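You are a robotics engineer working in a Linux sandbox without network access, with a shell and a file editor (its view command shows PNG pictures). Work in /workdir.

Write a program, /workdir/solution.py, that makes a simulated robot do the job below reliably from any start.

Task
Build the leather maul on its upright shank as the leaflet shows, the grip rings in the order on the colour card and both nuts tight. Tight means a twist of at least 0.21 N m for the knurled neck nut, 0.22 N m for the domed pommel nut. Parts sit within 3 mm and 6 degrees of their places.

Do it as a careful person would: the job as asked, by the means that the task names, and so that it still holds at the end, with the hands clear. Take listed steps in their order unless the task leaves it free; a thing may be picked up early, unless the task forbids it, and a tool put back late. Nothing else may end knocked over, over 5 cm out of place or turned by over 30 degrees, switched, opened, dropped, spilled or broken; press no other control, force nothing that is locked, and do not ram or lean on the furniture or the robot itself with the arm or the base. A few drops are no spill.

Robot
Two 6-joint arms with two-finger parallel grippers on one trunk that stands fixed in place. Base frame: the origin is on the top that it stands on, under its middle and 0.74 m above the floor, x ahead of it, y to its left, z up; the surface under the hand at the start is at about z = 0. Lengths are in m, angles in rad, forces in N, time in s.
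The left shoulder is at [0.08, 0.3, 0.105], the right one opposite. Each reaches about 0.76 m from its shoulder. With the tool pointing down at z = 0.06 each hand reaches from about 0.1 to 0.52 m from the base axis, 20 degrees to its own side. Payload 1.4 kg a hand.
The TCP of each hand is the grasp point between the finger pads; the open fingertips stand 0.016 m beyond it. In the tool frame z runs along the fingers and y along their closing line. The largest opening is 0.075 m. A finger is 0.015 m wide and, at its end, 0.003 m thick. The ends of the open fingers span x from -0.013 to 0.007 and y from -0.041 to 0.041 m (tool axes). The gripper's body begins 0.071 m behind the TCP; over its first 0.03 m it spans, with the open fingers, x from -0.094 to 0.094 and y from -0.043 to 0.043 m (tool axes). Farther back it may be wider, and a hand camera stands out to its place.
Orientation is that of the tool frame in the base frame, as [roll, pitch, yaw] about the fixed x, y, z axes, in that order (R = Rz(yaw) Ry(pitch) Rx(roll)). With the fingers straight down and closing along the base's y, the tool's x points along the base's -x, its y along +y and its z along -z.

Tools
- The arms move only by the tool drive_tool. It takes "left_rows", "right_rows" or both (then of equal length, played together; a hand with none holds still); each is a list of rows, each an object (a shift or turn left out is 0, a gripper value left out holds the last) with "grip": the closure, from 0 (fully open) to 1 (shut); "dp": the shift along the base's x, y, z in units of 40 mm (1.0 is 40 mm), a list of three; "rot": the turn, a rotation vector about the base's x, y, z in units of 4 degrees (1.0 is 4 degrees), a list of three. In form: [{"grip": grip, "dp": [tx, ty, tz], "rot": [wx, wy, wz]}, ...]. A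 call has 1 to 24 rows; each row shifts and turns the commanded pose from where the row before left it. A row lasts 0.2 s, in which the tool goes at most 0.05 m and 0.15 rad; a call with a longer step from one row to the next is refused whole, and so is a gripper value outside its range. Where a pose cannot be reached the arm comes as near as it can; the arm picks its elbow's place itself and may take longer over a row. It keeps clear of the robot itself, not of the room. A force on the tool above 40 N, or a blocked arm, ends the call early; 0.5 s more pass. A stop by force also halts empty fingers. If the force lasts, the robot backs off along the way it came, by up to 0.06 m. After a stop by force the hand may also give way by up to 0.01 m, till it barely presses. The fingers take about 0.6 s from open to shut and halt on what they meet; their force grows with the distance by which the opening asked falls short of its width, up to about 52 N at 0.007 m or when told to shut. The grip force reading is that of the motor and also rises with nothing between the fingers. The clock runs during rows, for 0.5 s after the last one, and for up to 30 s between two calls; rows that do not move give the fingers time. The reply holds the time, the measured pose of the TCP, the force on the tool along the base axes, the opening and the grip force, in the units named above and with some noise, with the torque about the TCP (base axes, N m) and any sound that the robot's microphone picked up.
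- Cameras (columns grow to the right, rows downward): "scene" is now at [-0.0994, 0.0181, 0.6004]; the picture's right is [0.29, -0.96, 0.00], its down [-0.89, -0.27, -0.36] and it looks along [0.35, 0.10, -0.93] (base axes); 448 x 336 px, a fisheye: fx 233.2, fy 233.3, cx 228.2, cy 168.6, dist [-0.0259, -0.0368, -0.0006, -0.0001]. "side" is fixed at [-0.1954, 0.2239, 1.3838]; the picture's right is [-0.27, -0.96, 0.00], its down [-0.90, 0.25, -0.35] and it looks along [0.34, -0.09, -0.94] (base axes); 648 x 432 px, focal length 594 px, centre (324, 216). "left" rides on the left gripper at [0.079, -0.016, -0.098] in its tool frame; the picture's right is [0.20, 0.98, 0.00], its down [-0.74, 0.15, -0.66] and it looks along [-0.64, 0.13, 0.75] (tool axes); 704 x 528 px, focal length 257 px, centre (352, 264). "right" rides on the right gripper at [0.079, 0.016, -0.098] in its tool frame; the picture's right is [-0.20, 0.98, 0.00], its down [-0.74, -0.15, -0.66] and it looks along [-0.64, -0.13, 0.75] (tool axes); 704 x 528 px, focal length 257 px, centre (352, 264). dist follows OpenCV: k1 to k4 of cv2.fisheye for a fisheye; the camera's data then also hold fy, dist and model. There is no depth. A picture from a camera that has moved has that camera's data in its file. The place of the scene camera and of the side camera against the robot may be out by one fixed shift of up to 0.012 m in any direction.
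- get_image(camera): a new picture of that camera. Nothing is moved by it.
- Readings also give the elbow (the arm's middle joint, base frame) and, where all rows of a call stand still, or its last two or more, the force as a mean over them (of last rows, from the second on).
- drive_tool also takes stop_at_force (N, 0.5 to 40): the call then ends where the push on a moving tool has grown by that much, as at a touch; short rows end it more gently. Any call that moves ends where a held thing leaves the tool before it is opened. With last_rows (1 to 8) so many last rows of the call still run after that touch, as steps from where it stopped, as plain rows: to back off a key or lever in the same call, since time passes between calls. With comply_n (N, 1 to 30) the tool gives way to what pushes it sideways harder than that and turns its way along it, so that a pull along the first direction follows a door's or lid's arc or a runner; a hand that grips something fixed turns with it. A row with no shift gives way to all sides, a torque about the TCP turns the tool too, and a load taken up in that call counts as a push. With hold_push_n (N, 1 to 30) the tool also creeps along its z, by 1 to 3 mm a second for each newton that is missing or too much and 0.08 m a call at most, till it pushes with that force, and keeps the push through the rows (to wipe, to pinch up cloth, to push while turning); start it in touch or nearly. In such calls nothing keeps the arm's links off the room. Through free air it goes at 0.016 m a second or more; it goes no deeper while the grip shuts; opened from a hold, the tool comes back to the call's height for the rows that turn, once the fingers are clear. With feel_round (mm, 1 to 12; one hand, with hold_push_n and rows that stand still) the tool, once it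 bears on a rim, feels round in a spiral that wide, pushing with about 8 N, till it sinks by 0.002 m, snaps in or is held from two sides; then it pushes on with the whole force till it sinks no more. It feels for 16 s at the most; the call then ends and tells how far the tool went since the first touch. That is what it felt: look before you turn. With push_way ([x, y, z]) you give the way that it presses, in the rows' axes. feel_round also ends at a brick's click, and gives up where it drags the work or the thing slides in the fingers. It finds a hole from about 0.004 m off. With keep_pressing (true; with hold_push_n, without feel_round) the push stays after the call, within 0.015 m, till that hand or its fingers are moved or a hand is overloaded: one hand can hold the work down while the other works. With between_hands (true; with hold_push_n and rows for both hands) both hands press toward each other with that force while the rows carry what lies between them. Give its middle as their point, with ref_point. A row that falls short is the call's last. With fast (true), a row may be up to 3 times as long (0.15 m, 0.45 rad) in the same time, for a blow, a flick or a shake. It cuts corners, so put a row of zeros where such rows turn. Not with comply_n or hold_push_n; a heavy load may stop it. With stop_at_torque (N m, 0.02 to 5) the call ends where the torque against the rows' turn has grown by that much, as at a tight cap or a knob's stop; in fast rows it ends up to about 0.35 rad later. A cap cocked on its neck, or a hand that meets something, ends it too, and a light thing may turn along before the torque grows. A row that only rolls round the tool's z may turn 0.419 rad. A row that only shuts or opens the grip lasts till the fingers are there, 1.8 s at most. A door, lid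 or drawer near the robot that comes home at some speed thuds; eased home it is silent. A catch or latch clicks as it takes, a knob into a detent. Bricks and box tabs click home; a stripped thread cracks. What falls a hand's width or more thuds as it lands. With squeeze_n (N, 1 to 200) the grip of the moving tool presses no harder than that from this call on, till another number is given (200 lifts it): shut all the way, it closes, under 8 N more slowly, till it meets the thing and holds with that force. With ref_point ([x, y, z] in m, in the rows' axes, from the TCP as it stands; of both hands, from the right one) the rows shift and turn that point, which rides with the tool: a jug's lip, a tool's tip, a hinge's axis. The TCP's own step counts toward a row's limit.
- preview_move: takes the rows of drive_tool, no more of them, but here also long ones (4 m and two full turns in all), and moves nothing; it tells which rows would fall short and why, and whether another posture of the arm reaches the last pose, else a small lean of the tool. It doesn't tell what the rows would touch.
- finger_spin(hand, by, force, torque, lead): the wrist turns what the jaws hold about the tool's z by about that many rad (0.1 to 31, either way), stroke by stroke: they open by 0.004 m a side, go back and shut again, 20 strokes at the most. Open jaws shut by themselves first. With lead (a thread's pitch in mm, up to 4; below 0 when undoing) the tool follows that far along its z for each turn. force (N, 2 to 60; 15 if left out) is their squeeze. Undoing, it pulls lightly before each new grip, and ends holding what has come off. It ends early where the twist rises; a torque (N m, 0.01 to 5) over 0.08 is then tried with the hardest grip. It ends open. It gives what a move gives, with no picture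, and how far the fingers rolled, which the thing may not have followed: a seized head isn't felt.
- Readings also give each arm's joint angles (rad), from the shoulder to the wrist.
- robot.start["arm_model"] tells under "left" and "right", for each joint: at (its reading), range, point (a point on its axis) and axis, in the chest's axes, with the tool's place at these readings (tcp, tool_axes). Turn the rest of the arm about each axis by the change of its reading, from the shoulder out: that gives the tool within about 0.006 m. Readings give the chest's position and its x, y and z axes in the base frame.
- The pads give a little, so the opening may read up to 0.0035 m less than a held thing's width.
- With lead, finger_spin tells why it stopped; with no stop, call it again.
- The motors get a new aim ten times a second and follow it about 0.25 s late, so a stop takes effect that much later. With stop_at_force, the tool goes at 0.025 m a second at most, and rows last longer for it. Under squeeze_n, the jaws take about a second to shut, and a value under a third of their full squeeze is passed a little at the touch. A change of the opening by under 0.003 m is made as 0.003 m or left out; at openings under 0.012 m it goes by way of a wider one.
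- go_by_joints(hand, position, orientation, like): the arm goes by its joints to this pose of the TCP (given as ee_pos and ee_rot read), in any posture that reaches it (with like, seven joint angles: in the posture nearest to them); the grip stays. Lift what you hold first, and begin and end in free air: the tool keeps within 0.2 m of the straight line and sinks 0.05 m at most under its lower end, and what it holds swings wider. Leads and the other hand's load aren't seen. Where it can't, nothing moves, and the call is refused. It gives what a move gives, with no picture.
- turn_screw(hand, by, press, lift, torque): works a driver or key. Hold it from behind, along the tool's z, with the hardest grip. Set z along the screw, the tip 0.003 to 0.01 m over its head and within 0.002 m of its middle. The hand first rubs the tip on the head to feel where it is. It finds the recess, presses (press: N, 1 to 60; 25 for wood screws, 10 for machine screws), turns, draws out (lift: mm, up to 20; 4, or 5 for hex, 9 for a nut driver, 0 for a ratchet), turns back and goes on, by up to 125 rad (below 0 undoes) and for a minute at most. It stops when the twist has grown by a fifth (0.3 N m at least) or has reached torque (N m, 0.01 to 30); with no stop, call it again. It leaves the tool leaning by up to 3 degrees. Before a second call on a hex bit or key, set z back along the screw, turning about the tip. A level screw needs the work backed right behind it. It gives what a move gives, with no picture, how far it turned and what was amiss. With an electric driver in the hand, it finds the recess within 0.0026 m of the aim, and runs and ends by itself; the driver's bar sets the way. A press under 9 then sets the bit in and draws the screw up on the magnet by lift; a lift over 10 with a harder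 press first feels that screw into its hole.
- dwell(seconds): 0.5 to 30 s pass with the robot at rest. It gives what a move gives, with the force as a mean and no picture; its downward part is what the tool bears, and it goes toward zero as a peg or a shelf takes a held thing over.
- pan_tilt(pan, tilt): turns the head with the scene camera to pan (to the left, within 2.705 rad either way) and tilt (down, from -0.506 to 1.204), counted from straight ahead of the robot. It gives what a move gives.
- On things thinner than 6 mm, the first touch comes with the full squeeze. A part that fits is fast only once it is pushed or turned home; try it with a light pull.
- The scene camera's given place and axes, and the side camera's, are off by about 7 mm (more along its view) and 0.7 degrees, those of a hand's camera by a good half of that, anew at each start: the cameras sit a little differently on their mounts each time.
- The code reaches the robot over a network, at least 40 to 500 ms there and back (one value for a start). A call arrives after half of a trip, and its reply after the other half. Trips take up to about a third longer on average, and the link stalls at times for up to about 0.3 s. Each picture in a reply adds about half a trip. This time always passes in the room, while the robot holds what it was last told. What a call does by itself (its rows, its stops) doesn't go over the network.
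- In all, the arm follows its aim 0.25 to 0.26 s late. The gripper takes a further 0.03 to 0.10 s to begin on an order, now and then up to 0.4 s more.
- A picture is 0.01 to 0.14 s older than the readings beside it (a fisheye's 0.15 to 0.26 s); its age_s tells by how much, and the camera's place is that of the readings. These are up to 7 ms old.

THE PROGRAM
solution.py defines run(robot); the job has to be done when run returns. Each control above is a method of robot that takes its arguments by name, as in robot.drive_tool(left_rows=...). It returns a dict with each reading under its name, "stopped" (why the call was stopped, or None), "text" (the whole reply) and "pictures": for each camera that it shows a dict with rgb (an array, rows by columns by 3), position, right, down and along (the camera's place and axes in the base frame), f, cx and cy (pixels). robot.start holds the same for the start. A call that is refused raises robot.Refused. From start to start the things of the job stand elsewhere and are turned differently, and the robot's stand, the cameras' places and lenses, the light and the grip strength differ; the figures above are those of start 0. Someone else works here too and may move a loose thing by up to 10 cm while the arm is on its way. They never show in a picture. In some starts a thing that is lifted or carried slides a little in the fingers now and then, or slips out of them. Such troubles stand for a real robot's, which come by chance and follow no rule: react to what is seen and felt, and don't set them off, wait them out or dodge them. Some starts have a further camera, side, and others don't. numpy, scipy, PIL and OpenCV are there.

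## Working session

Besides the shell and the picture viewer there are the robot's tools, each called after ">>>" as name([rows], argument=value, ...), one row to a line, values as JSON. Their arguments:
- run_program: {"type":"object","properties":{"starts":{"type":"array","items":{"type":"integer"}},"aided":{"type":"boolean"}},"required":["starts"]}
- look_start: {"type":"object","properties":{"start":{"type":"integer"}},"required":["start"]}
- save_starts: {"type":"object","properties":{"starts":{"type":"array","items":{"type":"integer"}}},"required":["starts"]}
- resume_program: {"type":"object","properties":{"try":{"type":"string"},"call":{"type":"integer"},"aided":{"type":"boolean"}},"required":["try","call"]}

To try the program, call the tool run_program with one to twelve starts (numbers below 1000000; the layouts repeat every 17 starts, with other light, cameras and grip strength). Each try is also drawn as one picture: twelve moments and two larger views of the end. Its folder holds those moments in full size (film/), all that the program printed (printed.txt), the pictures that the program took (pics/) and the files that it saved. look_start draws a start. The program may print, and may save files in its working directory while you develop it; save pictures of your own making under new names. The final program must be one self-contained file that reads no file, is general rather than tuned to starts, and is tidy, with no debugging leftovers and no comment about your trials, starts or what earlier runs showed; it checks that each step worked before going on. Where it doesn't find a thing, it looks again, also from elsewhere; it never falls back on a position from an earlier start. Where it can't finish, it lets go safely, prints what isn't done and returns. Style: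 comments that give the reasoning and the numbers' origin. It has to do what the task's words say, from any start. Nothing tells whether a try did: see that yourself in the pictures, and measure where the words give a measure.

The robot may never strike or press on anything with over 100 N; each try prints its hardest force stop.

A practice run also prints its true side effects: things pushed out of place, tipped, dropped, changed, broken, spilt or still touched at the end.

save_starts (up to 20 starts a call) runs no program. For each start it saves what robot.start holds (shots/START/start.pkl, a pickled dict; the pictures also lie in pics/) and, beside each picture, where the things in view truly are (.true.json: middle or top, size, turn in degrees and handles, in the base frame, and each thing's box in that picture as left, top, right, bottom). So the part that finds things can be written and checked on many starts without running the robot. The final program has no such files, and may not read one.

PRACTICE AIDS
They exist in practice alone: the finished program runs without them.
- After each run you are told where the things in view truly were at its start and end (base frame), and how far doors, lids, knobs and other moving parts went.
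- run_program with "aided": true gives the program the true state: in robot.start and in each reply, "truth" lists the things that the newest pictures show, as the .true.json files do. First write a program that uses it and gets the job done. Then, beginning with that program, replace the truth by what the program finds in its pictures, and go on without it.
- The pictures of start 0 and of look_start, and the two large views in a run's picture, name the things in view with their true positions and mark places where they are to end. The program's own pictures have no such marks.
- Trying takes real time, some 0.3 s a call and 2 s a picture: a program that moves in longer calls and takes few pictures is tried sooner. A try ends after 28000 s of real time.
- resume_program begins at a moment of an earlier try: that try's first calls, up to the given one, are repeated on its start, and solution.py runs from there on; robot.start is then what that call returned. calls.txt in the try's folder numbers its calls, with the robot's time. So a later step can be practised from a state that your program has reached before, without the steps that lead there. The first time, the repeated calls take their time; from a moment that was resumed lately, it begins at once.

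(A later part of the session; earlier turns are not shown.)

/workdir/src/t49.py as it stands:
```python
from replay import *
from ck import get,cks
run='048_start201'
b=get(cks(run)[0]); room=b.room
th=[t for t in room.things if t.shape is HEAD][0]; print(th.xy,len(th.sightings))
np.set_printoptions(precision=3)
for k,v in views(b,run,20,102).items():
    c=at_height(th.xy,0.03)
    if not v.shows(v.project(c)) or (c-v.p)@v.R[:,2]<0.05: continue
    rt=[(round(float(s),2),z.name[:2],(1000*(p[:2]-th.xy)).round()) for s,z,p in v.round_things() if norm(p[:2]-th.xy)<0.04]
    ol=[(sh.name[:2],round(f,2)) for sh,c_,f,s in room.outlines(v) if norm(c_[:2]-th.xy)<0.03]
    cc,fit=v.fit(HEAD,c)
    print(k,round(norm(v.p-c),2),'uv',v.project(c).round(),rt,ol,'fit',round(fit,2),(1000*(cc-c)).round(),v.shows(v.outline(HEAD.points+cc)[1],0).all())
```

```bash
cd /workdir/src; cat p3_see.py
```

```text
from p2_room import *  # build


# ---------------------------------------------------------------------------- pictures

def contrast(a, b):
    """Difference of two tones. Brightness counts half, since shadows and glare change it too."""
    d = a - b
    return norm(d - 0.5 * d.mean(-1, keepdims=True))


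def chroma(tone):
    return tone - tone.mean(-1, keepdims=True)


def sample(image, uv):
    """The image's values at an array of places. OpenCV wants them as a block of short rows."""
    count = uv.size // 2
    block = np.zeros((count // 1024 + 1, 1024, 2), np.float32)
    block.reshape(-1, 2)[:count] = uv.reshape(-1, 2)
    values = cv2.remap(image, block, None, cv2.INTER_LINEAR, borderMode=cv2.BORDER_REPLICATE)
    return values.reshape(-1, *image.shape[2:])[:count].reshape(uv.shape[:-1] + image.shape[2:])


class View:
    """A picture and the place it was taken from.

    Tones are logarithms of the pixel values, so their differences do not depend on the
    light's strength or the camera's colour cast. `table` tells how much each pixel has the
    table's colour, which is taken from this picture, starting from the guess given.
    """

    def __init__(self, picture, arm=None, table_colour=None):
        self.tone = np.log(cv2.GaussianBlur(picture["rgb"].astype(np.float32), (0, 0), 0.7) + 8)
        self.size = np.array(self.tone.shape[1::-1])
        self.f = np.array([picture["f"], picture.get("fy", picture["f"])])
        self.centre = np.array([picture["cx"], picture["cy"]]) - 0.5
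        self.fisheye = picture.get("dist")
        self.p, self.R = picture_pose(picture)
        self.arm = arm
        if arm:
            R = self.R @ arm.eye_axes.T
            self.q = arm.ik(self.p - R @ arm.eye, R)[0]
            self.p, self.R = arm.camera(self.q)
        self._find_table(table_colour)

    def _find_table(self, colour):
        colours = chroma(self.tone)
        if colour is None:
            ahead = at_height(grid(np.linspace(0.1, 0.4, 30), np.linspace(-0.25, 0.25, 50)), 0)
            colour = np.median(sample(colours, self.project(ahead)), 0)
        some = colours[::4, ::4].reshape(-1, 3)
        for width in (0.10, 0.07, 0.05):
            near = norm(some - colour) < width
            colour = np.median(some[near], 0) if near.sum() > 50 else colour
        # Glare pales the table to about half of its colour; deep shade strengthens it a little.
        share = np.clip(colours @ colour / (colour @ colour + 1e-6), 0.55, 1.3)
        self.table = np.exp(-0.5 * (norm(colours - share[..., None] * colour) / 0.045) ** 2).astype(np.float32)
        self.table_colour = colour
        # Paper has no more colour than warm light gives it, and is not much darker than the table even in shade.
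        level = self.tone.mean(-1)
        level -= np.average(level, weights=self.table ** 4 + 1e-9)
        self.paper = (1 - self.table) * np.exp(-(norm(colours) / 0.32) ** 4) * np.clip(2 + 4 * level, 0, 1)
        self.paper = self.paper.astype(np.float32)

    def project(self, points):
        d = (points - self.p) @ self.R
        if self.fisheye is None:
            return self.centre + self.f * d[..., :2] / np.maximum(d[..., 2:], 1e-3)
        angle = np.arctan2(norm(d[..., :2]), d[..., 2])[..., None]
        bent = angle * np.polyval([*self.fisheye[::-1], 1], np.minimum(angle, 1.1) ** 2)
        return self.centre + self.f * unit(d[..., :2]) * bent

    def shows(self, uv, border=2):
        inside = ((uv > border) & (uv < self.size - 1 - border)).all(-1)
        # A fisheye's picture is black beyond 0.92 focal lengths from its middle.
        return inside if self.fisheye is None else inside & (norm((uv - self.centre) / self.f) < 0.92)

    def outline(self, points, count=48):
        """Evenly spread places on the outline of a convex body: in space, in the picture, and
        the outward normals in the picture."""
        uv = self.project(points)
        hull = cv2.convexHull(uv.astype(np.float32), returnPoints=False)[:, 0]
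        hull = np.r_[hull, hull[0]]
        way = np.r_[0, np.cumsum(norm(np.diff(uv[hull], axis=0)))]
        stations = (np.arange(count) + 0.5) / count * way[-1]
        rim = np.stack([np.interp(stations, way, column) for column in points[hull].T], 1)
        uv = self.project(rim)
        normals = unit(np.roll(uv, -1, 0) - np.roll(uv, 1, 0))[:, ::-1] * [1, -1]
        return rim, uv, normals * np.sign(((uv - uv.mean(0)) * normals).sum())

    def edges(self, uv, normals, reach):
        """Offset (px) and strength of the best edge within reach along each normal. Edges with
        table on their outer side come first, which passes over a part's inner rim."""
        steps = np.arange(-reach - 1.5, reach + 1.6, 0.25)
        places = uv[:, None] + steps[:, None] * normals[:, None]
        profile = sample(self.tone, places)
        strength, steps = contrast(profile[:, 8:], profile[:, :-8]), steps[4:-4]
        outside = sample(self.table, places[:, 4:-4] + 3 * normals[:, None])
        peaks = strength >= np.maximum(np.roll(strength, 1, 1), np.roll(strength, -1, 1))
        merit = np.sqrt(strength) * peaks * (0.3 + outside) * (1 - 0.3 * (steps / reach) ** 2)
        best = np.argmax(merit[:, 2:-2], 1) + 2
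        before, peak, after = (strength[np.arange(len(uv)), best + k] for k in (-2, 0, 2))
        between = 0.25 * (before - after) / np.minimum(before - 2 * peak + after, -1e-6)
        return steps[best] + between.clip(-0.5, 0.5), peak

    def fit(self, shape, centre, reach=0.005):
        """Move an upright part until its outline lies on edges. Returns its centre and the share
        of the outline that found an edge."""
        centre = np.array(centre)
        for narrowing in (1, 0.5, 0.3):
            pixels = max(self.f[0] / max((centre - self.p) @ self.R[:, 2], 0.05) * reach * narrowing, 1.5)
            rim, uv, normals = self.outline(shape.points + centre)
            offsets, strength = self.edges(uv, normals, pixels)
            slopes = ((self.project(rim + 1e-4 * np.eye(3)[:, None]) - uv) * normals).sum(-1).T / 1e-4
            weight = trust = np.minimum(strength / 0.12, 1) * self.shows(uv)
            for _ in range(5):
                move = np.linalg.solve((slopes.T * weight) @ slopes + 100 * np.eye(3), (slopes.T * weight) @ offsets)
                miss = offsets - slopes @ move
                weight = trust / (1 + (miss / (0.4 * pixels)) ** 2) ** 2
            centre += move
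        return centre, np.mean(trust * np.exp(-0.5 * (miss / 0.6) ** 2))

    def bore(self, top):
        """Middle and radius of the dark bore near `top` in a part's top face; the radius is 0
        if no round dark spot is there."""
        spots = at_height(grid(*[np.linspace(-0.014, 0.014, 41)] * 2), 0)
        r = norm(spots)
        face = sample(self.tone, self.project(top + spots)).mean(-1).reshape(41, 41)
        dip = cv2.GaussianBlur(face, (0, 0), 7) - cv2.GaussianBlur(face, (0, 0), 3.5)
        top = top + spots[np.argmax(np.where(r < 0.007, dip.ravel(), -1))]
        for _ in range(3):
            light = np.exp(sample(self.tone, self.project(top + spots))).mean(-1)
            dark = (1 - light / np.median(light[(r > 0.0095) & (r < 0.013)]))[r < 0.009]
            depth = max(np.percentile(dark, 97), 0.01)
            share = np.clip((dark / depth - 0.3) / 0.4, 1e-6, 1)
            top = top + share @ spots[r < 0.009] / share.sum()
        radius = 0.009 * np.sqrt(share.mean())
        # Of all spots of one area, a disc lies closest round its middle.
        scatter = np.sqrt(2 * share @ r[r < 0.009] ** 2 / share.sum()) / radius
        return top, radius * (depth > 0.35 and scatter < 1.07 and 0.003 < radius < 0.0075)

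    def finger_ray(self, side):
        """Direction (camera axes) in which the first corner of a finger is seen, or None."""
        p, R = self.arm.tool(self.q)
        corners = p + self.arm.finger(side) @ R.T
        _, uv, normals = self.outline(corners, 80)
        tip = self.project(corners[0])
        uv, normals = (each[norm(uv - tip) < 24] for each in (uv, normals))
        shifts = grid(*[np.arange(-26.0, 27)] * 2)
        inner, outer = (sample(self.tone, shifts[:, None] + uv + k * normals) for k in (-2, 2))
        # The finger is even in tone, and darker than nearly all that lies behind it.
        score = (np.tanh(contrast(inner, outer) / 0.15) * np.sign((outer - inner).mean(-1))).mean(1)
        score -= np.tanh(inner.mean(-1).std(1))
        shift = shifts[np.argmax(score)]
        for reach in (3, 2):
            shift = shift + np.linalg.lstsq(normals, self.edges(uv + shift, normals, reach)[0].clip(-1.5, 1.5))[0]
        return unit(np.r_[(tip + shift - self.centre) / self.f, 1]) if score.max() > 0.75 else None

    def round_things(self):
        """Centres of places where the outline of a part has a different tone inside and an even
        table all round outside, best first."""
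        pixel, corner = 0.002, np.array([-0.15, -0.85])
        table = at_height(corner + np.stack(np.meshgrid(np.arange(520), np.arange(850)), -1) * pixel, 0)
        from_above = sample(np.dstack([self.tone, self.table]), self.project(table))
        from_above = cv2.GaussianBlur(from_above, (0, 0), 1)
        places = table[::2, :440:2]
        rays = places - self.p
        # Flatter than 22 degrees a part is too few pixels deep to be placed well.
        usable = self.shows(self.project(places)) & (norm(rays) < self.p[2] / np.sin(22 * DEG))
        around = np.linspace(0, 2 * np.pi, 12, endpoint=False)
        outward = np.c_[np.cos(around), np.sin(around)][:, None]
        found = []
        for shape in (RING, WIDE_WASHER, HEAD):
            rim = rays[usable][:, :2] + shape.radius * outward
            # The outline is the top rim on the far side and the bottom rim on the near side.
            z = np.where((rim * outward).sum(-1) > 0, shape.height, 0)
            rim = self.p[:2] + rim * (self.p[2] / np.maximum(self.p[2] - z, 0.005))[..., None] - corner
            inner, outer = (sample(from_above, (rim + side * outward) / pixel) for side in (-0.005, 0.005))
            parted = np.tanh(contrast(inner[..., :3], outer[..., :3]) / 0.2) * np.sqrt(outer[..., 3])
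            parted = np.maximum(parted, outer[..., 3] - inner[..., 3])
            uneven = np.tanh(contrast(outer[..., :3], np.roll(outer[..., :3], 1, 0)) / 0.3)
            score = np.zeros(usable.shape)
            score[usable] = (parted - 0.4 * uneven).mean(0)
            score = cv2.GaussianBlur(score, (0, 0), 0.6)
            peaks = (score > 0.35) & (score == maximum_filter(score, 7))
            found += [(s, shape, at_height(place, shape.middle)) for s, place in zip(score[peaks], places[peaks])]
        return sorted(found, key=lambda item: -item[0])

    def colour_of(self, shape, centre):
        """Colour of a part: its chroma against the table's, and its brightness against the
        table around it. Neither depends on the camera or the light."""
        uv = self.outline(shape.points + centre, 32)[1]
        middle = uv.mean(0)
        inside = sample(self.tone, middle + (uv - middle) * np.linspace(0.45, 0.85, 5)[:, None, None]).reshape(-1, 3)
        around = middle + (uv - middle) * np.array([1.6, 2.0])[:, None, None]
        level = np.average(sample(self.tone, around).mean(-1), weights=sample(self.table, around) + 1e-6)
        # Sheen only ever pales a colour, so the more colourful half of the pixels is the truer.
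        strength = norm(chroma(inside))
        tone = np.median(inside[strength >= np.median(strength)], 0)
        return chroma(tone) - self.table_colour + tone.mean() - level

    def across(self, point):
        """The level direction square to the line of sight."""
        return unit(np.cross(point - self.p, UP))

    def rod(self, xy, lowest):
        """How far across the line of sight the rod stands from xy; None if it does not show.
        The steel mirrors its surroundings, so its edges are faint. What tells them from the
        background's is that they are upright, unbroken from the tip down, and 7.4 mm apart."""
        pixel, across = 0.0002, self.across(at_height(xy, TIP))
        heights, offsets = np.arange(TIP - 0.002, lowest, -2 * pixel), np.arange(-0.02, 0.02, pixel)
        points = at_height(xy, 0) + heights[:, None, None] * UP + offsets[:, None] * across
        step = norm(points[0, 0] - self.p) / self.f[0]
        sideways, upward = (contrast(*(cv2.blur(sample(self.tone, self.project(points + k * step * way)), (1, 11))
                                       for k in (-1, 1))) for way in (across, UP))
        edge = np.exp(np.log(np.maximum(sideways - upward, 0) + 0.01).mean(0))
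        half = round(0.0037 / pixel)
        sides = np.sqrt(np.roll(edge, half) * np.roll(edge, -half))
        between = np.convolve(edge, np.ones(2 * half + 9), "same")
        best = np.argmax(sides * between ** 2 * (abs(offsets) < 0.012))
        note('      rod clarity', sides[best])  # dev
        return offsets[best] if sides[best] > 0.04 else None

    def stack_ends(self, shape, centre, rises):
        """For each rise over `centre`, how well the stack seems to end in such a part there:
        its top and both its sides lie on edges, and the sides do not go on above it."""
        across = self.across(centre)
        rim, _, normals = self.outline(centre + shape.points, 128)
        facing_up = normals @ unit(self.project(centre + 0.001 * UP) - self.project(centre))
        side = (rim - centre) @ across
        shifts = grid(np.arange(-0.006, 0.0061, 0.0005), rises) @ [across, UP]
        uv = self.project(rim + shifts[:, None])
        steps = [contrast(*(sample(self.tone, uv + k * normals) for k in (-width, width))) for width in (1.2, 3)]
        edges = (np.tanh(np.minimum(*steps) / 0.2) * self.shows(uv)).reshape(-1, len(rises), len(rim))
        top, left, right = (edges[..., part].mean(-1) for part in (
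            (facing_up > 0.5) & (abs(side) > 0.006), *((abs(facing_up) < 0.5) & (k * side > 0) for k in (-1, 1))))
        sides = np.sqrt(left * right)
        above = np.minimum(np.searchsorted(rises, rises + min(shape.height, 0.012)), len(rises) - 1)
        return (np.sqrt(top * sides) - 0.5 * sides[:, above]).max(0)

    def seek(self, points, shifts, cover):
        """For each shift in space, how well the outline of a body lies on edges (0 to 1), leaving
        out what lies behind the body `cover`."""
        rim, uv, normals = self.outline(points, 96)
        hull = cv2.convexHull(self.project(cover).astype(np.float32))
        free = self.shows(uv) & [cv2.pointPolygonTest(hull, tuple(place), True) < -2 for place in uv]
        uv = self.project(rim[free] + shifts[:, None])
        inner, outer = (sample(self.tone, uv + k * normals[free]) for k in (-1.2, 1.2))
        return np.tanh(contrast(inner, outer) / 0.25).sum(1) / max(free.sum(), 20)

    def stands_out(self, points, shifts, slack):
        """For each shift in space, how well the outline of a body, give or take `slack`, parts one
        colour that is not the table's from what is around it (0 to 1)."""
        rim, _, normals = self.outline(points, 24)
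        uv = self.project(rim + shifts[:, None])
        step = normals * np.maximum(slack * self.f[0] / norm(rim[0] + shifts - self.p), 1.2)[:, None, None]
        inner, outer = (sample(self.tone, uv + k * step) for k in (-1, 1))
        even = np.exp(-(norm(chroma(inner - inner.mean(1, keepdims=True))) / 0.3) ** 2)
        score = np.tanh(contrast(inner, outer) / 0.25) * (1 - sample(self.table, uv - step)) * even
        # A corner of the plate has such an outline too, but not on all sides.
        sectors = np.sort(score.reshape(len(shifts), 8, -1).mean(2))
        return np.sqrt(sectors[:, :2].mean(1) * score.mean(1))

    def value(self, layer, points):
        uv = self.project(points)
        return sample(layer, uv) * self.shows(uv)


# A template is a list of groups of point pairs, in a box's own axes: a function that gives the
# worth of a pair in a view, the pairs' inner points and their outer points.

def paper_on_table(view, inner, outer):
    return view.value(view.paper, inner) * view.value(view.table, outer)


def paper_edge(view, inner, outer):
    step = contrast(sample(view.tone, view.project(inner)), sample(view.tone, view.project(outer)))
    return view.value(view.paper, inner) * np.maximum(view.value(view.table, outer), 0.7 * np.tanh(step / 0.2))


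def print_on_paper(view, inner, outer):
    step = contrast(sample(view.tone, view.project(inner)), sample(view.tone, view.project(outer)))
    return np.tanh(step / 0.4) * view.value(view.paper, outer)


def board_on_table(view, inner, outer):
    unlike = [norm(chroma(sample(view.tone, view.project(points))) - view.table_colour) for points in (inner, outer)]
    return np.clip((unlike[0] - unlike[1]) / 0.3, 0, 1) * view.shows(view.project(outer))


def sign_template(size, slack):
    sign = Sign((0, 0), 0, size)
    half, length = size[1] / 2, (size[2] - 0.002) / np.cos(LEAN)
    across, up = np.linspace(-0.85, 0.85, 6) * half, np.linspace(0.015, 0.12, 6)
    groups = [(paper_on_table, sign.face(across, 0.003 + slack), sign.face(across, 0) - [slack, 0, 0]),
              (paper_edge, sign.face(across, length - slack), sign.face(across, length + slack))]
    groups += [(paper_edge, sign.face(side * (half - slack), up), sign.face(side * (half + slack), up))
               for side in (-1, 1)]
    if size[1] == CARD_SIZE[1]:
        groups.append((print_on_paper, sign.face(STRIPE_MIDDLE, STRIPES), sign.face(0.07, STRIPES)))
    return groups


def stripes_template(slack):
    """The four borders of the card's block of stripes."""
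    card, across = Sign((0, 0), 0, CARD_SIZE), STRIPE_MIDDLE + np.linspace(-0.025, 0.025, 6)
    groups = []
    for side, end in ((-1, STRIPES[0]), (1, STRIPES[-1])):
        groups.append((print_on_paper, *(card.face(across, end + side * (0.005 + k * slack)) for k in (-1, 1))))
        groups.append((print_on_paper, *(card.face(STRIPE_MIDDLE + side * (0.032 + k * slack), STRIPES) for k in (-1, 1))))
    return groups


def plate_template(size, slack):
    groups = []
    for quarter in range(4):
        out, along = size[quarter % 2] / 2, np.linspace(-0.4, 0.4, 5) * size[1 - quarter % 2]
        inner, outer = (at_height(grid([out + side * slack], along), size[2] / 2) for side in (-1, 1))
        groups.append((board_on_table, inner @ turn(2, quarter * np.pi / 2).T, outer @ turn(2, quarter * np.pi / 2).T))
    return groups


def best_pose(views, template, poses):
    """The x, y, yaw among `poses` that fits the template best, and how well (0 to 1). Every
    group has to fit, but one that is hidden does not rule a pose out."""
    score = np.ones(len(poses))
    for worth, inner, outer in template:
        axes, origin = np.swapaxes(turn(2, poses[:, 2]), 1, 2), at_height(poses, 0)[:, None]
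        score *= 0.1 + 0.9 * np.mean([worth(v, origin + inner @ axes, origin + outer @ axes).mean(1) for v in views], 0)
        kept = np.argsort(-score)[:max(len(poses) // 4, 3000)]
        poses, score = poses[kept], score[kept]
    return poses[0], score[0] ** (1 / len(template))
```

```bash
cd /workdir/src; cat p4_map.py
```

```text
from p3_see import *  # build


# ---------------------------------------------------------------------------- the map

class Sighting:
    """One part in one hand picture. `ray` (camera axes) points at its bore, or where none
    shows at its middle; `level` is that point's share of the part's height."""

    def __init__(self, view, shape, centre, fit):
        top, bore = view.bore(centre + UP * shape.middle)
        if not bore and shape is not HEAD:
            as_pommel, pommel_fit = view.fit(POMMEL, view.p + (centre - view.p) * POMMEL.radius / shape.radius)
            if pommel_fit > fit:
                shape, centre, fit = POMMEL, as_pommel, pommel_fit
        self.arm, self.q, self.shape, self.fit = view.arm, view.q, shape, fit
        self.level = 1 if bore else 0.5
        self.ray = unit(((top if bore else centre) - view.p) @ view.R)
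        self.angles = np.array([shape.radius, bore]) / norm(centre - view.p)
        self.colour = view.colour_of(shape, centre)
        self.locate(shape)

    def locate(self, shape):
        """Place, range, radius and bore that follow if such a part stands on the table."""
        eye, axes = self.arm.camera(self.q)
        ray = axes @ self.ray
        self.range = (eye[2] - shape.height * self.level) / max(-ray[2], 0.1)
        self.xy = (eye + ray * self.range)[:2]
        self.radius, self.bore = self.angles * norm(at_height(self.xy, shape.middle) - eye)


class Thing:
    """A loose part on the table. Its place is expected within `doubt` of `anchor`."""

    def __init__(self, xy, shape, doubt):
        self.xy, self.shape = xy, shape
        self.anchor, self.doubt = xy, doubt
        self.sightings = []
        self.known = False                # whether its colour, too, has told its shape

    def typical(self, feature):
        """Median of a feature over the five nearest sightings."""
        return np.median([feature(s) for s in sorted(self.sightings, key=lambda s: s.range)[:5]], 0)

    def unlike(self, shape):
        """Squared misfit of the measured sizes to a shape. The outline is good to 1.5 mm and
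        the bore to 0.6 mm; in a dark part the bore does not always show."""
        bores = [s.bore for s in self.sightings if s.bore]
        holed = len(bores) / len(self.sightings)
        cost = min(((self.typical(lambda s: s.radius) - shape.radius) / 0.0015) ** 2, 4 if shape is NECK_NUT else 25)
        cost += 20 * abs(self.typical(lambda s: s.shape is HEAD) - (shape is HEAD))
        if not shape.bore:
            return cost + 12 * holed
        return cost + (min(((np.median(bores) - shape.bore) / 0.0006) ** 2, 9) if bores else 0) + 4 * (1 - holed)


# Colours as tones less that of white paper.
BRASS = np.array([0.47, 0.22, -0.69])
STEEL = np.zeros(3)


def unlike_colour(colour, shape, wanted):
    """Squared misfit of a part's colour, in units of the scatter from one view to the next."""
    if wanted is None:
        return 0
    if shape is NECK_NUT:
        # Steel has no colour, and is never as dark as black leather.
        return (norm(chroma(colour)) / 0.07) ** 2 + (min(colour.mean() + 0.4, 0) / 0.3) ** 2
    hue, strength = unit(chroma(wanted)), norm(chroma(wanted))
    seen = colour @ hue
    cost = (norm(chroma(colour) - seen * hue) / (0.035 + 0.02 * strength)) ** 2
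    if shape is RING:
        # Leather shows 13 % more colour than its print on the card. Its brightness is taken
        # against the table, whose tone is 0.4 below the paper's.
        cost += ((seen - 1.13 * strength) / (0.05 + 0.1 * strength)) ** 2
        return cost + (((colour - wanted).mean() - 0.4) / 0.35) ** 2
    glare = np.clip(colour.mean(), 0, 0.8)
    return cost + ((seen - (1 - 0.8 * glare) * strength) / (0.12 + 0.15 * glare)) ** 2


# A fine net over the table, at a height that lies inside any part, flat or on edge.
NET = at_height(grid(0.004 * np.arange(155), 0.004 * np.arange(-160, 160)), 0.007).reshape(155, 320, 3)


class Map(Room):
    """The room as the cameras find it. The parts on the table serve as landmarks, from which
    the true kinematics of both arms are estimated along with the parts' places."""

    def __init__(self, start):
        super().__init__(start)
        self.landmarks = []               # the things, and those that have since left their place
        self.table_colour = None
        self.white = self.colours = None  # the card's paper, and the colour of each part in ORDER
        self.looks = {arm: 0 for arm in self.arms}
        self.fingers = {arm: [] for arm in self.arms}      # corners in tool axes, and rays to them

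    def add(self, thing):
        self.things.append(thing)
        self.landmarks.append(thing)

    def outlines(self, view):
        """Shape, centre, fit and score of the round things in a picture that stand on free table."""
        found = []
        for score, size, start in view.round_things():
            if score < 0.45 or self.box_distance(at_height(start, 0)) < 0.006:
                continue
            if any(norm(start - place) < shape.radius + 0.7 * size.radius for shape, place in found):
                continue
            fits = []
            for shape in [HEAD] if size is HEAD else [RING, WIDE_WASHER]:
                centre, fit = view.fit(shape, start)
                # The fit takes the range from the size; for a true part that agrees with the table's.
                size_error = abs(np.log(norm(centre - view.p) / norm(start - view.p)))
                if fit > 0.35 and size_error < 0.25 and view.shows(view.outline(shape.points + centre)[1], 0).all():
                    fits.append((fit - 2 * size_error, shape, centre, fit))
            if fits:
                _, shape, centre, fit = max(fits, key=lambda item: item[0])
                found.append((shape, start))
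                yield shape, centre, fit, score

    def add_overview(self, view):
        """The head's camera is too coarse to tell parts apart, but shows where to look."""
        for shape, centre, fit, _ in self.outlines(view):
            place = view.p + (centre - view.p) * (view.p[2] - shape.middle) / (view.p[2] - centre[2])
            if fit > 0.5 and self.distance(place[None])[0] > 0.02:
                self.add(Thing(place[:2], shape, 0.04))

    def add_fingers(self, view):
        rays = [(view.arm.finger(side)[0], view.finger_ray(side)) for side in (1, -1)]
        if all(ray is not None for _, ray in rays):
            self.fingers[view.arm] = rays
            self.adjust()

    def bare(self, view):
        """How much each point of the NET shows as table; -1 where the view does not tell."""
        framed, rays = view.arm.frames(view.q, NET.reshape(-1, 3))
        return np.where((framed & (norm(rays) < 0.5)).reshape(NET.shape[:2]), view.value(view.table, NET), -1)

    def stray(self, bares, shape):
        """Where something of this size and not on the map lies, or None: a spot that none of two or more
        views shows as table, with table or known things all round it. Fallen parts score 0.7, blemishes 0.4."""
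        bare, space = np.max(bares, 0).clip(0), self.distance(NET)
        covered = (1 - bare) * (np.sum(np.array(bares) >= 0, 0) > 1) * (space > 0.004)
        circle = abs(norm(NET[:41, :41] - NET[20, 20]) - shape.bulk - 0.008) < 0.004
        explained = np.maximum(bare, 0.8 * (space < 0.004))
        around = cv2.filter2D(explained, -1, circle / circle.sum(), borderType=cv2.BORDER_CONSTANT)
        score = cv2.GaussianBlur(covered, (0, 0), shape.radius / 0.012) * around ** 2 * (space > 0.008)
        note('stray', score.max(), NET.reshape(-1, 3)[score.argmax(), :2])  # dev
        return NET.reshape(-1, 3)[score.argmax(), :2] if score.max() > 0.5 else None

    def fallen(self, views, shape, xy, reach):
        """How well a part that lies flat or on edge within reach of xy fits the views (0 to 1), its
        centre and its axis. A thing known at xy may be this part; the others' places are left out."""
        skip = next((t for t in self.things if norm(t.xy - xy) < 0.02), None)
        on_edge = turn(2, np.arange(0, 180 if shape.bore else 360, 15) * DEG) @ turn(1, np.pi / 2)
        for step, count in ((0.004, round(reach / 0.004)), (0.001, 5)):
            spots = at_height(xy + step * grid(*[np.arange(-count, count + 1)] * 2), 0)
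            # Over the plate's edge a part leans, and so is raised less.
            raised = np.clip(1 - self.plate.distance(spots) / shape.radius, 0, 1)
            framed = np.array([view.arm.frames(view.q, spots)[0] for view in views])
            # It takes three views to be sure, and the plate's corners look somewhat like parts.
            weights = framed / np.maximum(framed.sum(0), 3) * (1 - 0.2 * raised)
            weights *= cylinder_distance(spots, self.posts(skip)) > 0.5 * shape.radius
            spots[:, 2], fits = PLATE[2] * raised, []
            for R in (np.eye(3), *on_edge):
                points = shape.points @ R.T
                middle = at_height(xy, -points[:, 2].min())
                shifts = spots - at_height(xy, 0)
                score = (weights * [view.stands_out(middle + points, shifts, 0.7 * step) for view in views]).sum(0)
                fits.append((score.max(), middle + shifts[score.argmax()], R[:, 2]))
            best = max(fits, key=lambda fit: fit[0])
            xy = best[1][:2]
        return best

    def missing(self, first):
        """The shapes from `first` on in ORDER for which no thing is known."""
        return [shape for shape, thing in zip(ORDER[first:], self.assign(first)) if not thing]

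    def read_card(self, view):
        """Take the rings' colours from the card; False if its stripes do not all show cleanly."""
        near = np.r_[self.card.xy, self.card.yaw] + grid(*[np.linspace(-1, 1, 21)] * 2, [-0.04, 0, 0.04]) * [0.02, 0.02, 1]
        pose = best_pose([view], stripes_template(0.003), near)[0]
        nearer = pose + grid(*[np.linspace(-1, 1, 7)] * 3) * [0.002, 0.002, 0.03]
        pose, score = best_pose([view], stripes_template(0.0015), nearer)
        card = Sign(pose[:2], pose[2], CARD_SIZE)
        across = STRIPE_MIDDLE + np.linspace(-0.024, 0.024, 13)
        stripes = sample(view.tone, view.project(card.face(across, STRIPES[:, None])))
        paper = np.median(sample(view.tone, view.project(card.face(0.05, STRIPES))), 0)
        colours = np.median(stripes, 1)
        uneven = np.percentile(contrast(stripes, colours[:, None]), 80, axis=1).max()
        note('card', score, uneven, colours - paper)  # dev
        if score < 0.5 or uneven > 0.15:
            return False
        self.white = chroma(paper) - view.table_colour
        self.colours = [None, BRASS, STEEL, *(colours - paper), BRASS, BRASS]
        return True

    def assign(self, first):
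        """The thing for each place in ORDER from `first` on; None where none fits."""
        things = [t for t in self.things if t.sightings]
        costs = np.full((len(ORDER) - first, len(things) + len(ORDER)), 25.0)
        for j, thing in enumerate(things):
            colour = thing.typical(lambda s: s.colour) - self.white
            costs[:, j] = [thing.unlike(shape) + unlike_colour(colour, shape, wanted)
                           for shape, wanted in zip(ORDER[first:], self.colours[first:])]
        chosen = [things[j] if j < len(things) else None for j in linear_sum_assignment(costs)[1]]
        self.costs = costs[linear_sum_assignment(costs)]  # dev
        for shape, thing in zip(ORDER[first:], chosen):
            if thing:
                thing.shape, thing.known = shape, True
        return chosen

    def choices(self, index):
        """The things that may take this place: its own, and those for later rings of its colour."""
        def alike(k):
            return ORDER[k] is ORDER[index] is RING and contrast(self.colours[k], self.colours[index]) < 0.3

        return [thing for k, thing in enumerate(self.assign(index), index) if thing and (k == index or alike(k))]

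    def match(self, view, sightings):
        """The thing that each sighting shows, or None. Until an arm is calibrated its camera is
        turned by an unknown few degrees, so the turn that explains the most is taken."""
        things = [None] * len(sightings)
        if not sightings or not self.things:
            return things
        doubt = max(5 * 0.6 ** self.looks[view.arm], 0.4) * DEG
        turns = grid(*[np.linspace(-2, 2, 15)] * 3)
        rays = np.array([s.ray for s in sightings]) @ np.swapaxes(rot(turns * doubt) @ view.R, 1, 2)
        rises = np.array([[t.shape.height * s.level for t in self.things] for s in sightings])
        toward = at_height(np.array([[t.xy for t in self.things]] * len(sightings)), rises) - view.p
        vague = np.array([0.002 if t.sightings else 0.008 for t in self.things])
        miss = norm(rays[:, :, None] - unit(toward)) / np.hypot(0.35 * doubt, vague / norm(toward))
        best = miss[np.argmax(np.exp(-0.5 * miss.min(2) ** 2).sum(1) - 0.15 * (turns ** 2).sum(1))]
        for i, j in zip(*linear_sum_assignment(np.minimum(best, 2.5))):
            if best[i, j] < 2.5:
                things[i] = self.things[j]
        return things

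    def add_look(self, view):
        """Take in a hand's picture; returns the things seen in it."""
        outlines = list(self.outlines(view))
        sightings = [Sighting(view, *outline[:3]) for outline in outlines]
        things = self.match(view, sightings)
        for sighting, thing in zip(sightings, things):
            if thing:
                thing.sightings.append(sighting)
        self.looks[view.arm] += sum(map(bool, things)) >= 3
        self.adjust()
        view.p, view.R = view.arm.camera(view.q)
        seen = []
        for sighting, thing, (*_, score) in zip(sightings, things, outlines):
            if not thing or sighting not in thing.sightings:
                thing = self.discover(sighting) if score > 0.55 else None
            if thing:
                seen.append(thing)
        return seen

    def discover(self, sighting):
        sighting.locate(sighting.shape)
        thing = Thing(sighting.xy, sighting.shape, 0.1)
        thing.sightings.append(sighting)
        if min(map(thing.unlike, ORDER)) > 6 or not sighting.bore and sighting.fit < 0.55:
            return None
        # Two parts cannot share a place: the one that was here has been moved, or was misplaced.
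        self.things = [t for t in self.things if norm(t.xy - thing.xy) > 0.025]
        self.add(thing)
        return thing

    def adjust(self):
        """Least squares over all sightings for the arms' errors and the landmarks' places."""
        count = len(Arm.SPREAD)
        x = np.concatenate([arm.errors for arm in self.arms] + [t.xy for t in self.landmarks])
        prior = np.concatenate([Arm.USUAL] * 2 + [t.anchor for t in self.landmarks])
        stiffness = np.concatenate([Arm.SPREAD] * 2 + [[t.doubt] * 2 for t in self.landmarks]) ** -2.0
        terms = [self._terms(arm, k * count) for k, arm in enumerate(self.arms)]
        for _ in range(8):
            normal, pull = np.diag(stiffness), stiffness * (prior - x)
            for term in terms:
                miss, slopes, weight = term(x)
                normal += (slopes.T * weight) @ slopes
                pull -= (slopes.T * weight) @ miss
            step = np.linalg.solve(normal, pull)
            x += step
            if abs(step).max() < 1e-5:
                break
        for k, arm in enumerate(self.arms):
            arm.errors = x[k * count:(k + 1) * count]
        for thing, xy in zip(self.landmarks, x[2 * count:].reshape(-1, 2)):
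            thing.xy = xy
            for sighting in thing.sightings:
                sighting.locate(thing.shape)
            # A sighting that stays far off shows another part, or this one after a move.
            thing.sightings = [s for s in thing.sightings if norm(s.xy - xy) < 0.003 + 0.015 * s.range]
            if thing.sightings and not thing.known:
                thing.shape = min(ORDER, key=lambda shape: thing.unlike(shape) - (shape is RING))

    def _terms(self, arm, first):
        """A function that gives this arm's residuals, their slopes and their weights."""
        count = len(Arm.SPREAD)
        pairs = [(i, s) for i, t in enumerate(self.landmarks) for s in t.sightings if s.arm is arm]
        index = np.array([i for i, _ in pairs], int)
        q = np.array([s.q for _, s in pairs]).reshape(-1, 6)
        heights = np.array([self.landmarks[i].shape.height * s.level for i, s in pairs])
        rays = np.array([s.ray for _, s in pairs] + [ray for _, ray in self.fingers[arm]]).reshape(-1, 3)
        corners = np.array([corner for corner, _ in self.fingers[arm]]).reshape(-1, 3)
        # A bore is found to 0.4 px, which is 0.0015 rad; an outline or a finger to twice that.
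        noise = np.array([0.0015 / s.level for _, s in pairs] + [0.003] * len(corners))

        def misses(errors, xy):
            eye, axes = arm.camera(q, errors)
            to_parts = np.einsum("nj,njk->nk", at_height(xy, heights) - eye, axes)
            to_fingers = (corners - arm.eye - errors[14:17]) @ rot(errors[17:20]) @ arm.eye_axes
            return (unit(np.vstack([to_parts, to_fingers])) - rays) / noise[:, None]

        def term(x):
            errors, xy = x[first:first + count], x[2 * count:].reshape(-1, 2)[index]
            miss = misses(errors, xy)
            slopes = np.zeros(miss.shape + x.shape)
            for i, step in enumerate(1e-6 * np.eye(count)):
                slopes[..., first + i] = (misses(errors + step, xy) - miss) / 1e-6
            for i, step in enumerate(1e-6 * np.eye(2)):
                slopes[np.arange(len(q)), :, 2 * count + 2 * index + i] = (misses(errors, xy + step) - miss)[:len(q)] / 1e-6
            # Sightings far outside the rest count less.
            weight = 1 / (1 + (norm(miss) / max(2, 2 * np.median([0, *norm(miss)]))) ** 2)
            weight[len(q):] = 1
            return miss.ravel(), slopes.reshape(-1, len(x)), np.repeat(weight, 3)

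        return term
```

```bash
cd /workdir/src; cat p6_look.py; export OMP_NUM_THREADS=1; python3 t49.py 2>&1 | cut -c1-200 | head -30
```

```text
from p5_move import *  # build


# ---------------------------------------------------------------------------- finding things

# Places on the table that one of the arms can reach, 4 cm apart.
CELLS = at_height(grid(np.arange(0, 0.62, 0.04), np.arange(-0.64, 0.65, 0.04)), 0.005)
SEATED = 0.004        # a part on its seat shows within 2 mm of it, and the next one 8 mm or more off


class Finder(Mover):
    """Moves the cameras about and keeps the map up to date."""

    def picture(self, arm):
        return self.robot.get_image(camera=arm.hand)["pictures"][arm.hand]

    def view(self, arm):
        return View(self.picture(arm), arm, self.room.table_colour)

    def overview(self, pan=0.0, tilt=1.0):
        self.robot.pan_tilt(pan=pan, tilt=tilt)
        # The fisheye's picture is up to 0.26 s old, so the head has to rest first.
        self.robot.dwell(seconds=0.5)
        return View(self.robot.get_image(camera="scene")["pictures"]["scene"], None, self.room.table_colour)

    def raise_hands(self):
        """Nothing is known of the table yet, so the hands go straight up and then back."""
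        for arm in self.room.arms:
            self.grip(arm, FULL_GAP)
            self.slide(arm, at_height(arm.tool()[0], 0.27), aim(0.0, 38 * DEG), step=0.03)
            self.slide(arm, *arm.tool(self.rests(arm)[0]), step=0.03)

    def find_fixtures(self):
        """The shank's plate, the card and the leaflet, roughly, from the head's camera."""
        far = np.arange(0.25, 0.76, 0.012), np.arange(-0.7, 0.71, 0.012), np.arange(-60, 61, 4) * DEG
        near = np.arange(0.12, 0.55, 0.008), np.arange(-0.5, 0.51, 0.008), np.arange(-90, 90, 15) * DEG
        wanted = [(Box, PLATE, plate_template(PLATE, 0.008), grid(*near)),
                  (Sign, CARD_SIZE, sign_template(CARD_SIZE, 0.012), grid(*far)),
                  (Sign, LEAFLET_SIZE, sign_template(LEAFLET_SIZE, 0.012), grid(*far))]
        best, views = [(0, None)] * 3, []
        for pan, tilt in ((0, 1.0), (0.5, 0.9), (-0.5, 0.9), (0, 0.7)):
            views.append(self.overview(pan, tilt))
            self.room.table_colour = views[0].table_colour
            for k, (kind, size, template, poses) in enumerate(wanted):
                pose, score = best_pose(views[-1:], template, poses)
                if score > best[k][0]:
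                    best[k] = score, kind(pose[:2], pose[2], size)
            note('fixtures', [(round(s, 2), b.xy, round(b.yaw / DEG)) for s, b in best])  # dev
            if min(score for score, _ in best) > 0.6:
                break
        for name, (score, _) in zip(("shank", "colour card", "leaflet"), best):
            if score < 0.45:
                raise Trouble(f"the {name} was not found")
        self.room.plate, self.room.card, self.room.leaflet = (box for _, box in best)
        self.room.add_overview(views[0])

    def scan(self, arm, points, weights, used):
        """Look from where the most of these weighted points show well, and unlike the `used`
        postures. Returns the picture and how well each point showed, or None."""
        def quality(q):
            framed, rays = arm.frames(q, points)
            steep = -unit(rays)[..., 2]
            # Within 0.3 m a ring is over 27 px wide; at 0.5 m, or under 25 degrees, its bore is lost.
            return framed * np.clip((0.5 - norm(rays)) / 0.2, 0, 1) * np.clip((steep - 0.42) / 0.2, 0, 1)

        def share(q):
            worth = quality(q) * weights
            counted = worth > 0.02 * worth.max()
            return worth[counted] @ self.room.in_sight(arm, q, points[counted]) / worth.sum()

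        postures = arm.poses[:2000]
        merit = quality(postures) @ weights
        for q in used:
            merit[norm(postures - q) < 0.5] = 0
        if not self.go_to_best(arm, postures, merit, share):
            return None
        used.append(arm.q)
        picture = self.picture(arm)
        self.room.add_look(View(picture, arm, self.room.table_colour))
        note('scan', arm.hand, len(self.room.things))  # dev
        return picture, quality(arm.q) * self.room.in_sight(arm, arm.q, points)

    def survey(self):
        """Calibrate each arm on seven pictures of the parts, then refine the fixtures' places."""
        room, views = self.room, []
        boxes = room.plate, room.card, room.leaflet
        edges = [sign.face(np.array([-0.4, 0, 0.4]) * sign.size[1], 0.005) for sign in boxes[1:]]
        marks = np.vstack([[at_height(t.xy, 0.005) for t in (*room.things, room.plate)], *edges])
        points = np.vstack([marks, CELLS])
        for arm in room.arms:
            weights = np.r_[np.ones(len(marks)), 0.04 * np.exp(-(norm(CELLS[:, :2] - room.plate.xy) / 0.35) ** 2)]
            used, pictures = [], []
            while len(used) < 7 or room.looks[arm] < 5 and len(used) < 12:
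                picture, shown = self.scan(arm, points, weights, used) or (None, None)
                if picture is None:
                    break
                pictures.append(picture)
                weights *= 1 - 0.5 * shown
            if room.looks[arm] < 3:
                raise Trouble(f"the {arm.hand} hand sees too few parts to be calibrated")
            # In the median of the pictures only the fingers stay sharp.
            room.add_fingers(View(dict(pictures[0], rgb=np.median([p["rgb"] for p in pictures], 0)), arm, room.table_colour))
            views += [(picture, arm) for picture in pictures]
            self.park(arm)
        views = [View(picture, arm, room.table_colour) for picture, arm in views]
        for box, template in zip(boxes, (plate_template, sign_template, sign_template)):
            pose = np.r_[box.xy, box.yaw]
            for slack, span in ((0.006, 0.036), (0.003, 0.006), (0.0015, 0.002)):
                around = grid(*[np.linspace(-span, span, 13)] * 2, np.linspace(-1, 1, 7) * min(span / box.size[1] * 2, 0.2))
                pose = best_pose(views, template(box.size, slack), pose + around)[0]
            note('refined', (pose[:2] - box.xy) * 1e3, (pose[2] - box.yaw) / DEG, pose[:2] * 1e3)  # dev
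            box.xy, box.yaw = pose[:2], pose[2]
        room.doubt = 0.0
        note('fingers', [len(f) for f in room.fingers.values()])  # dev

    def look_at(self, arm, points, merit, used=(), depth=0.035, allowed=lambda q: True):
        """Take the arm to where all the points are in view, which lie at most `depth` inside
        what is looked at, and away from the `used` postures. `merit` rates lines of sight."""
        framed, rays = arm.frames(arm.poses, points)
        merit = framed.all(1) * merit(rays.mean(1)) * (1 - 0.05 * norm(arm.poses - arm.q))
        for q in used:
            merit[norm(arm.poses - q) < 0.6] = 0
        return self.go_to_best(arm, arm.poses, merit,
                               lambda q: self.room.in_sight(arm, q, points, depth).all() and allowed(q))

    def inspect(self, arm, thing):
        """Whether the part shows at its place from a good viewpoint."""
        middle = at_height(thing.xy, thing.shape.middle)
        points = middle + 0.8 * thing.shape.bulk * np.vstack([UP, turn(2, np.arange(4) * np.pi / 2)[:, 0]])

        def merit(ray):
            return np.exp(-((norm(ray) - 0.2) / 0.1) ** 2) * np.clip(-unit(ray)[:, 2] - 0.5, 0, 0.3)

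        return self.look_at(arm, points, merit, depth=2 * thing.shape.bulk) and thing in self.room.add_look(self.view(arm))

    def read_card(self):
        room = self.room
        corners = room.card.face(np.array([-0.04, 0.06, -0.04, 0.06]), np.array([0.02, 0.02, 0.13, 0.13]))
        facing = unit(np.cross(corners[2] - corners[0], corners[1] - corners[0]))

        def merit(ray):
            return unit(ray) @ facing * 0.2 / np.maximum(norm(ray), 0.2)

        for arm in sorted(room.arms, key=lambda arm: norm(arm.foot[:2] - room.card.xy)):
            used = []
            while len(used) < 3 and self.look_at(arm, corners, merit, used):
                used.append(arm.q)
                if room.read_card(self.view(arm)):
                    return
            self.park(arm)
        raise Trouble("the colour card could not be read")

    def find(self, index, near=None):
        """Each part is told from the others with more certainty when all are known. So the table
        is searched while any from `index` on is missing: first `near` where one was lost, then
        wherever the head's camera shows something new. If that ends without it, the result is
        the place of anything unknown that has shown."""
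        room = self.room
        unseen, bares = np.ones(len(CELLS)), []
        used = {arm: [] for arm in room.arms}
        for look in range(24):
            if not room.missing(index):
                note('assigned', room.costs.round(0))  # dev
                return None
            note('assign', room.costs.round(0))  # dev
            if look % 8 == (0 if near is None else 2):
                for arm in room.arms:
                    self.park(arm)
                for pan in (0, 0.6, -0.6)[:1 + 2 * (look > 2)]:
                    room.add_overview(self.overview(pan, 1.1))
            hints = [t for t in room.things if not t.sightings]
            weights = np.exp(-(norm(CELLS[:, :2] - room.plate.xy) / 0.4) ** 2)
            if near is not None:
                weights += 10 * np.exp(-(norm(CELLS[:, :2] - near) / 0.12) ** 2)
            points = np.vstack([CELLS, *(at_height(t.xy, 0.005) for t in hints)])
            weights = np.r_[weights * unseen, np.full(len(hints), 30)]
            focus = weights @ points / weights.sum()
            # The nearer arm takes two looks out of three.
            arm = sorted(room.arms, key=lambda arm: norm(arm.foot - focus))[look % 3 == 2]
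            self.park(room.other(arm))
            picture, shown = self.scan(arm, points, weights, used[arm]) or (None, np.zeros(len(points)))
            bares += [room.bare(View(picture, arm, room.table_colour))] if picture else []
            unseen *= 1 - 0.85 * shown[:len(CELLS)]
            ruled_out = [t for t, well in zip(hints, shown[len(CELLS):]) if well > 0.5 and not t.sightings]
            room.things = [t for t in room.things if t not in ruled_out]
        room.things = [t for t in room.things if t.sightings]
        return room.stray(bares, room.missing(index)[0]) if bares and room.missing(index) else None

    def surround(self, xy):
        """Up to five views of the table round xy, from different sides."""
        weights, views = np.exp(-(norm(CELLS[:, :2] - xy) / 0.08) ** 2), []
        for arm in sorted(self.room.arms, key=lambda arm: -norm(arm.foot[:2] - xy)):
            self.park(self.room.other(arm))
            used = []
            for _ in range(5 - len(views) if arm.foot[1] * xy[1] > 0 else 2 * (abs(xy[1]) < 0.15)):
                seen = self.scan(arm, CELLS, weights, used)
                views += [View(seen[0], arm, self.room.table_colour)] if seen else []
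        return views

    def rise(self, index, arm):
        """How far over its seat a part shows on the shank; None if the stack ends below it. It is
        enough if `arm`, which has just left the part, sees it seated; else more views are added."""
        room, shape = self.room, ORDER[index]
        centre = at_height(room.plate.xy, SEATS[index] + shape.middle)
        rises = np.arange(-0.016, np.clip(TIP - SEATS[index], 0.03, 0.09), 0.0005)
        points = centre + np.array([[0, 0, -0.01], [0, 0, 0.03]])

        def merit(ray):
            slope = np.arcsin(-unit(ray)[:, 2])
            return np.exp(-((norm(ray) - 0.17) / 0.1) ** 2 - ((slope - 0.3) / 0.4) ** 2)

        scores, used, rise = [], {each: [] for each in room.arms}, -1
        for k, viewer in enumerate([arm] + 2 * sorted(room.arms, key=lambda each: norm(each.foot - centre))):
            if viewer and (k == 0 or self.look_at(viewer, points, merit, used[viewer], 0.05)):
                used[viewer].append(viewer.q)
                view = self.view(viewer)
                scores.append(view.stack_ends(shape, centre, rises))
                score = np.mean(scores, 0)
                # The plain head shows with a score of 0.3 to 0.6, the other parts with 0.5 to 0.9,
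                # and the background of the bare rod with up to 0.4 in a single view.
                rise = rises[score.argmax()] if score.max() > (0.23 if arm and shape is HEAD else 0.33) else -1
                note('   rise', rise * 1e3, score.max(), 'this view', rises[scores[-1].argmax()] * 1e3, scores[-1].max())  # dev
                dump_seat(view, room, index, rise)  # dev
                if abs(rise) < SEATED and (arm or len(scores) > 2):
                    break
        return rise if rise > -SEATED else None
[0.33 0.57] 1
26 0.36 uv [498. 265.] [] [] fit 0.98 [-6. -2.  3.] True
31 0.28 uv [623. 252.] [(0.6, 'he', array([-4.,  1.]))] [] fit 0.89 [-5. -2.  2.] False
41 0.77 uv [392. 305.] [] [] fit 0.79 [ 3. 25. -6.] True
43 0.67 uv [488. 304.] [] [] fit 0.26 [ 1. 16. -6.] True
46 0.71 uv [278. 291.] [] [] fit 0.15 [ -6. -34.   9.] True
48 0.73 uv [591. 274.] [] [] fit 0.79 [-3. -8.  1.] True
51 0.58 uv [ 62. 299.] [] [] fit 0.82 [-2. -4.  0.] True
55 0.62 uv [663. 153.] [(0.59, 'he', array([-0.,  1.]))] [('he', np.float64(0.85))] fit 0.85 [-1. -2.  1.] True
66 0.22 uv [537. 106.] [] [] fit 0.9 [-4. -0.  3.] True
72 0.31 uv [388. 159.] [] [] fit 0.97 [-4. -2.  4.] True
75 0.26 uv [470. 147.] [(0.65, 'he', array([-0.,  1.]))] [('he', np.float64(0.97))] fit 0.96 [-5. -1.  3.] True
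78 0.22 uv [532. 113.] [] [] fit 0.91 [-3. -2.  3.] True
84 0.31 uv [389. 160.] [] [] fit 0.96 [-3. -2.  4.] True
87 0.26 uv [471. 145.] [] [] fit 0.96 [-5. -0.  3.] True
94 0.7 uv [468. 301.] [] [] fit 0.25 [ 4. 22. -8.] True
99 0.29 uv [470. 276.] [] [] fit 0.75 [-3. -2.  3.] True
101 0.29 uv [653. 173.] [] [] fit 0.64 [-3. -3.  2.] False
```

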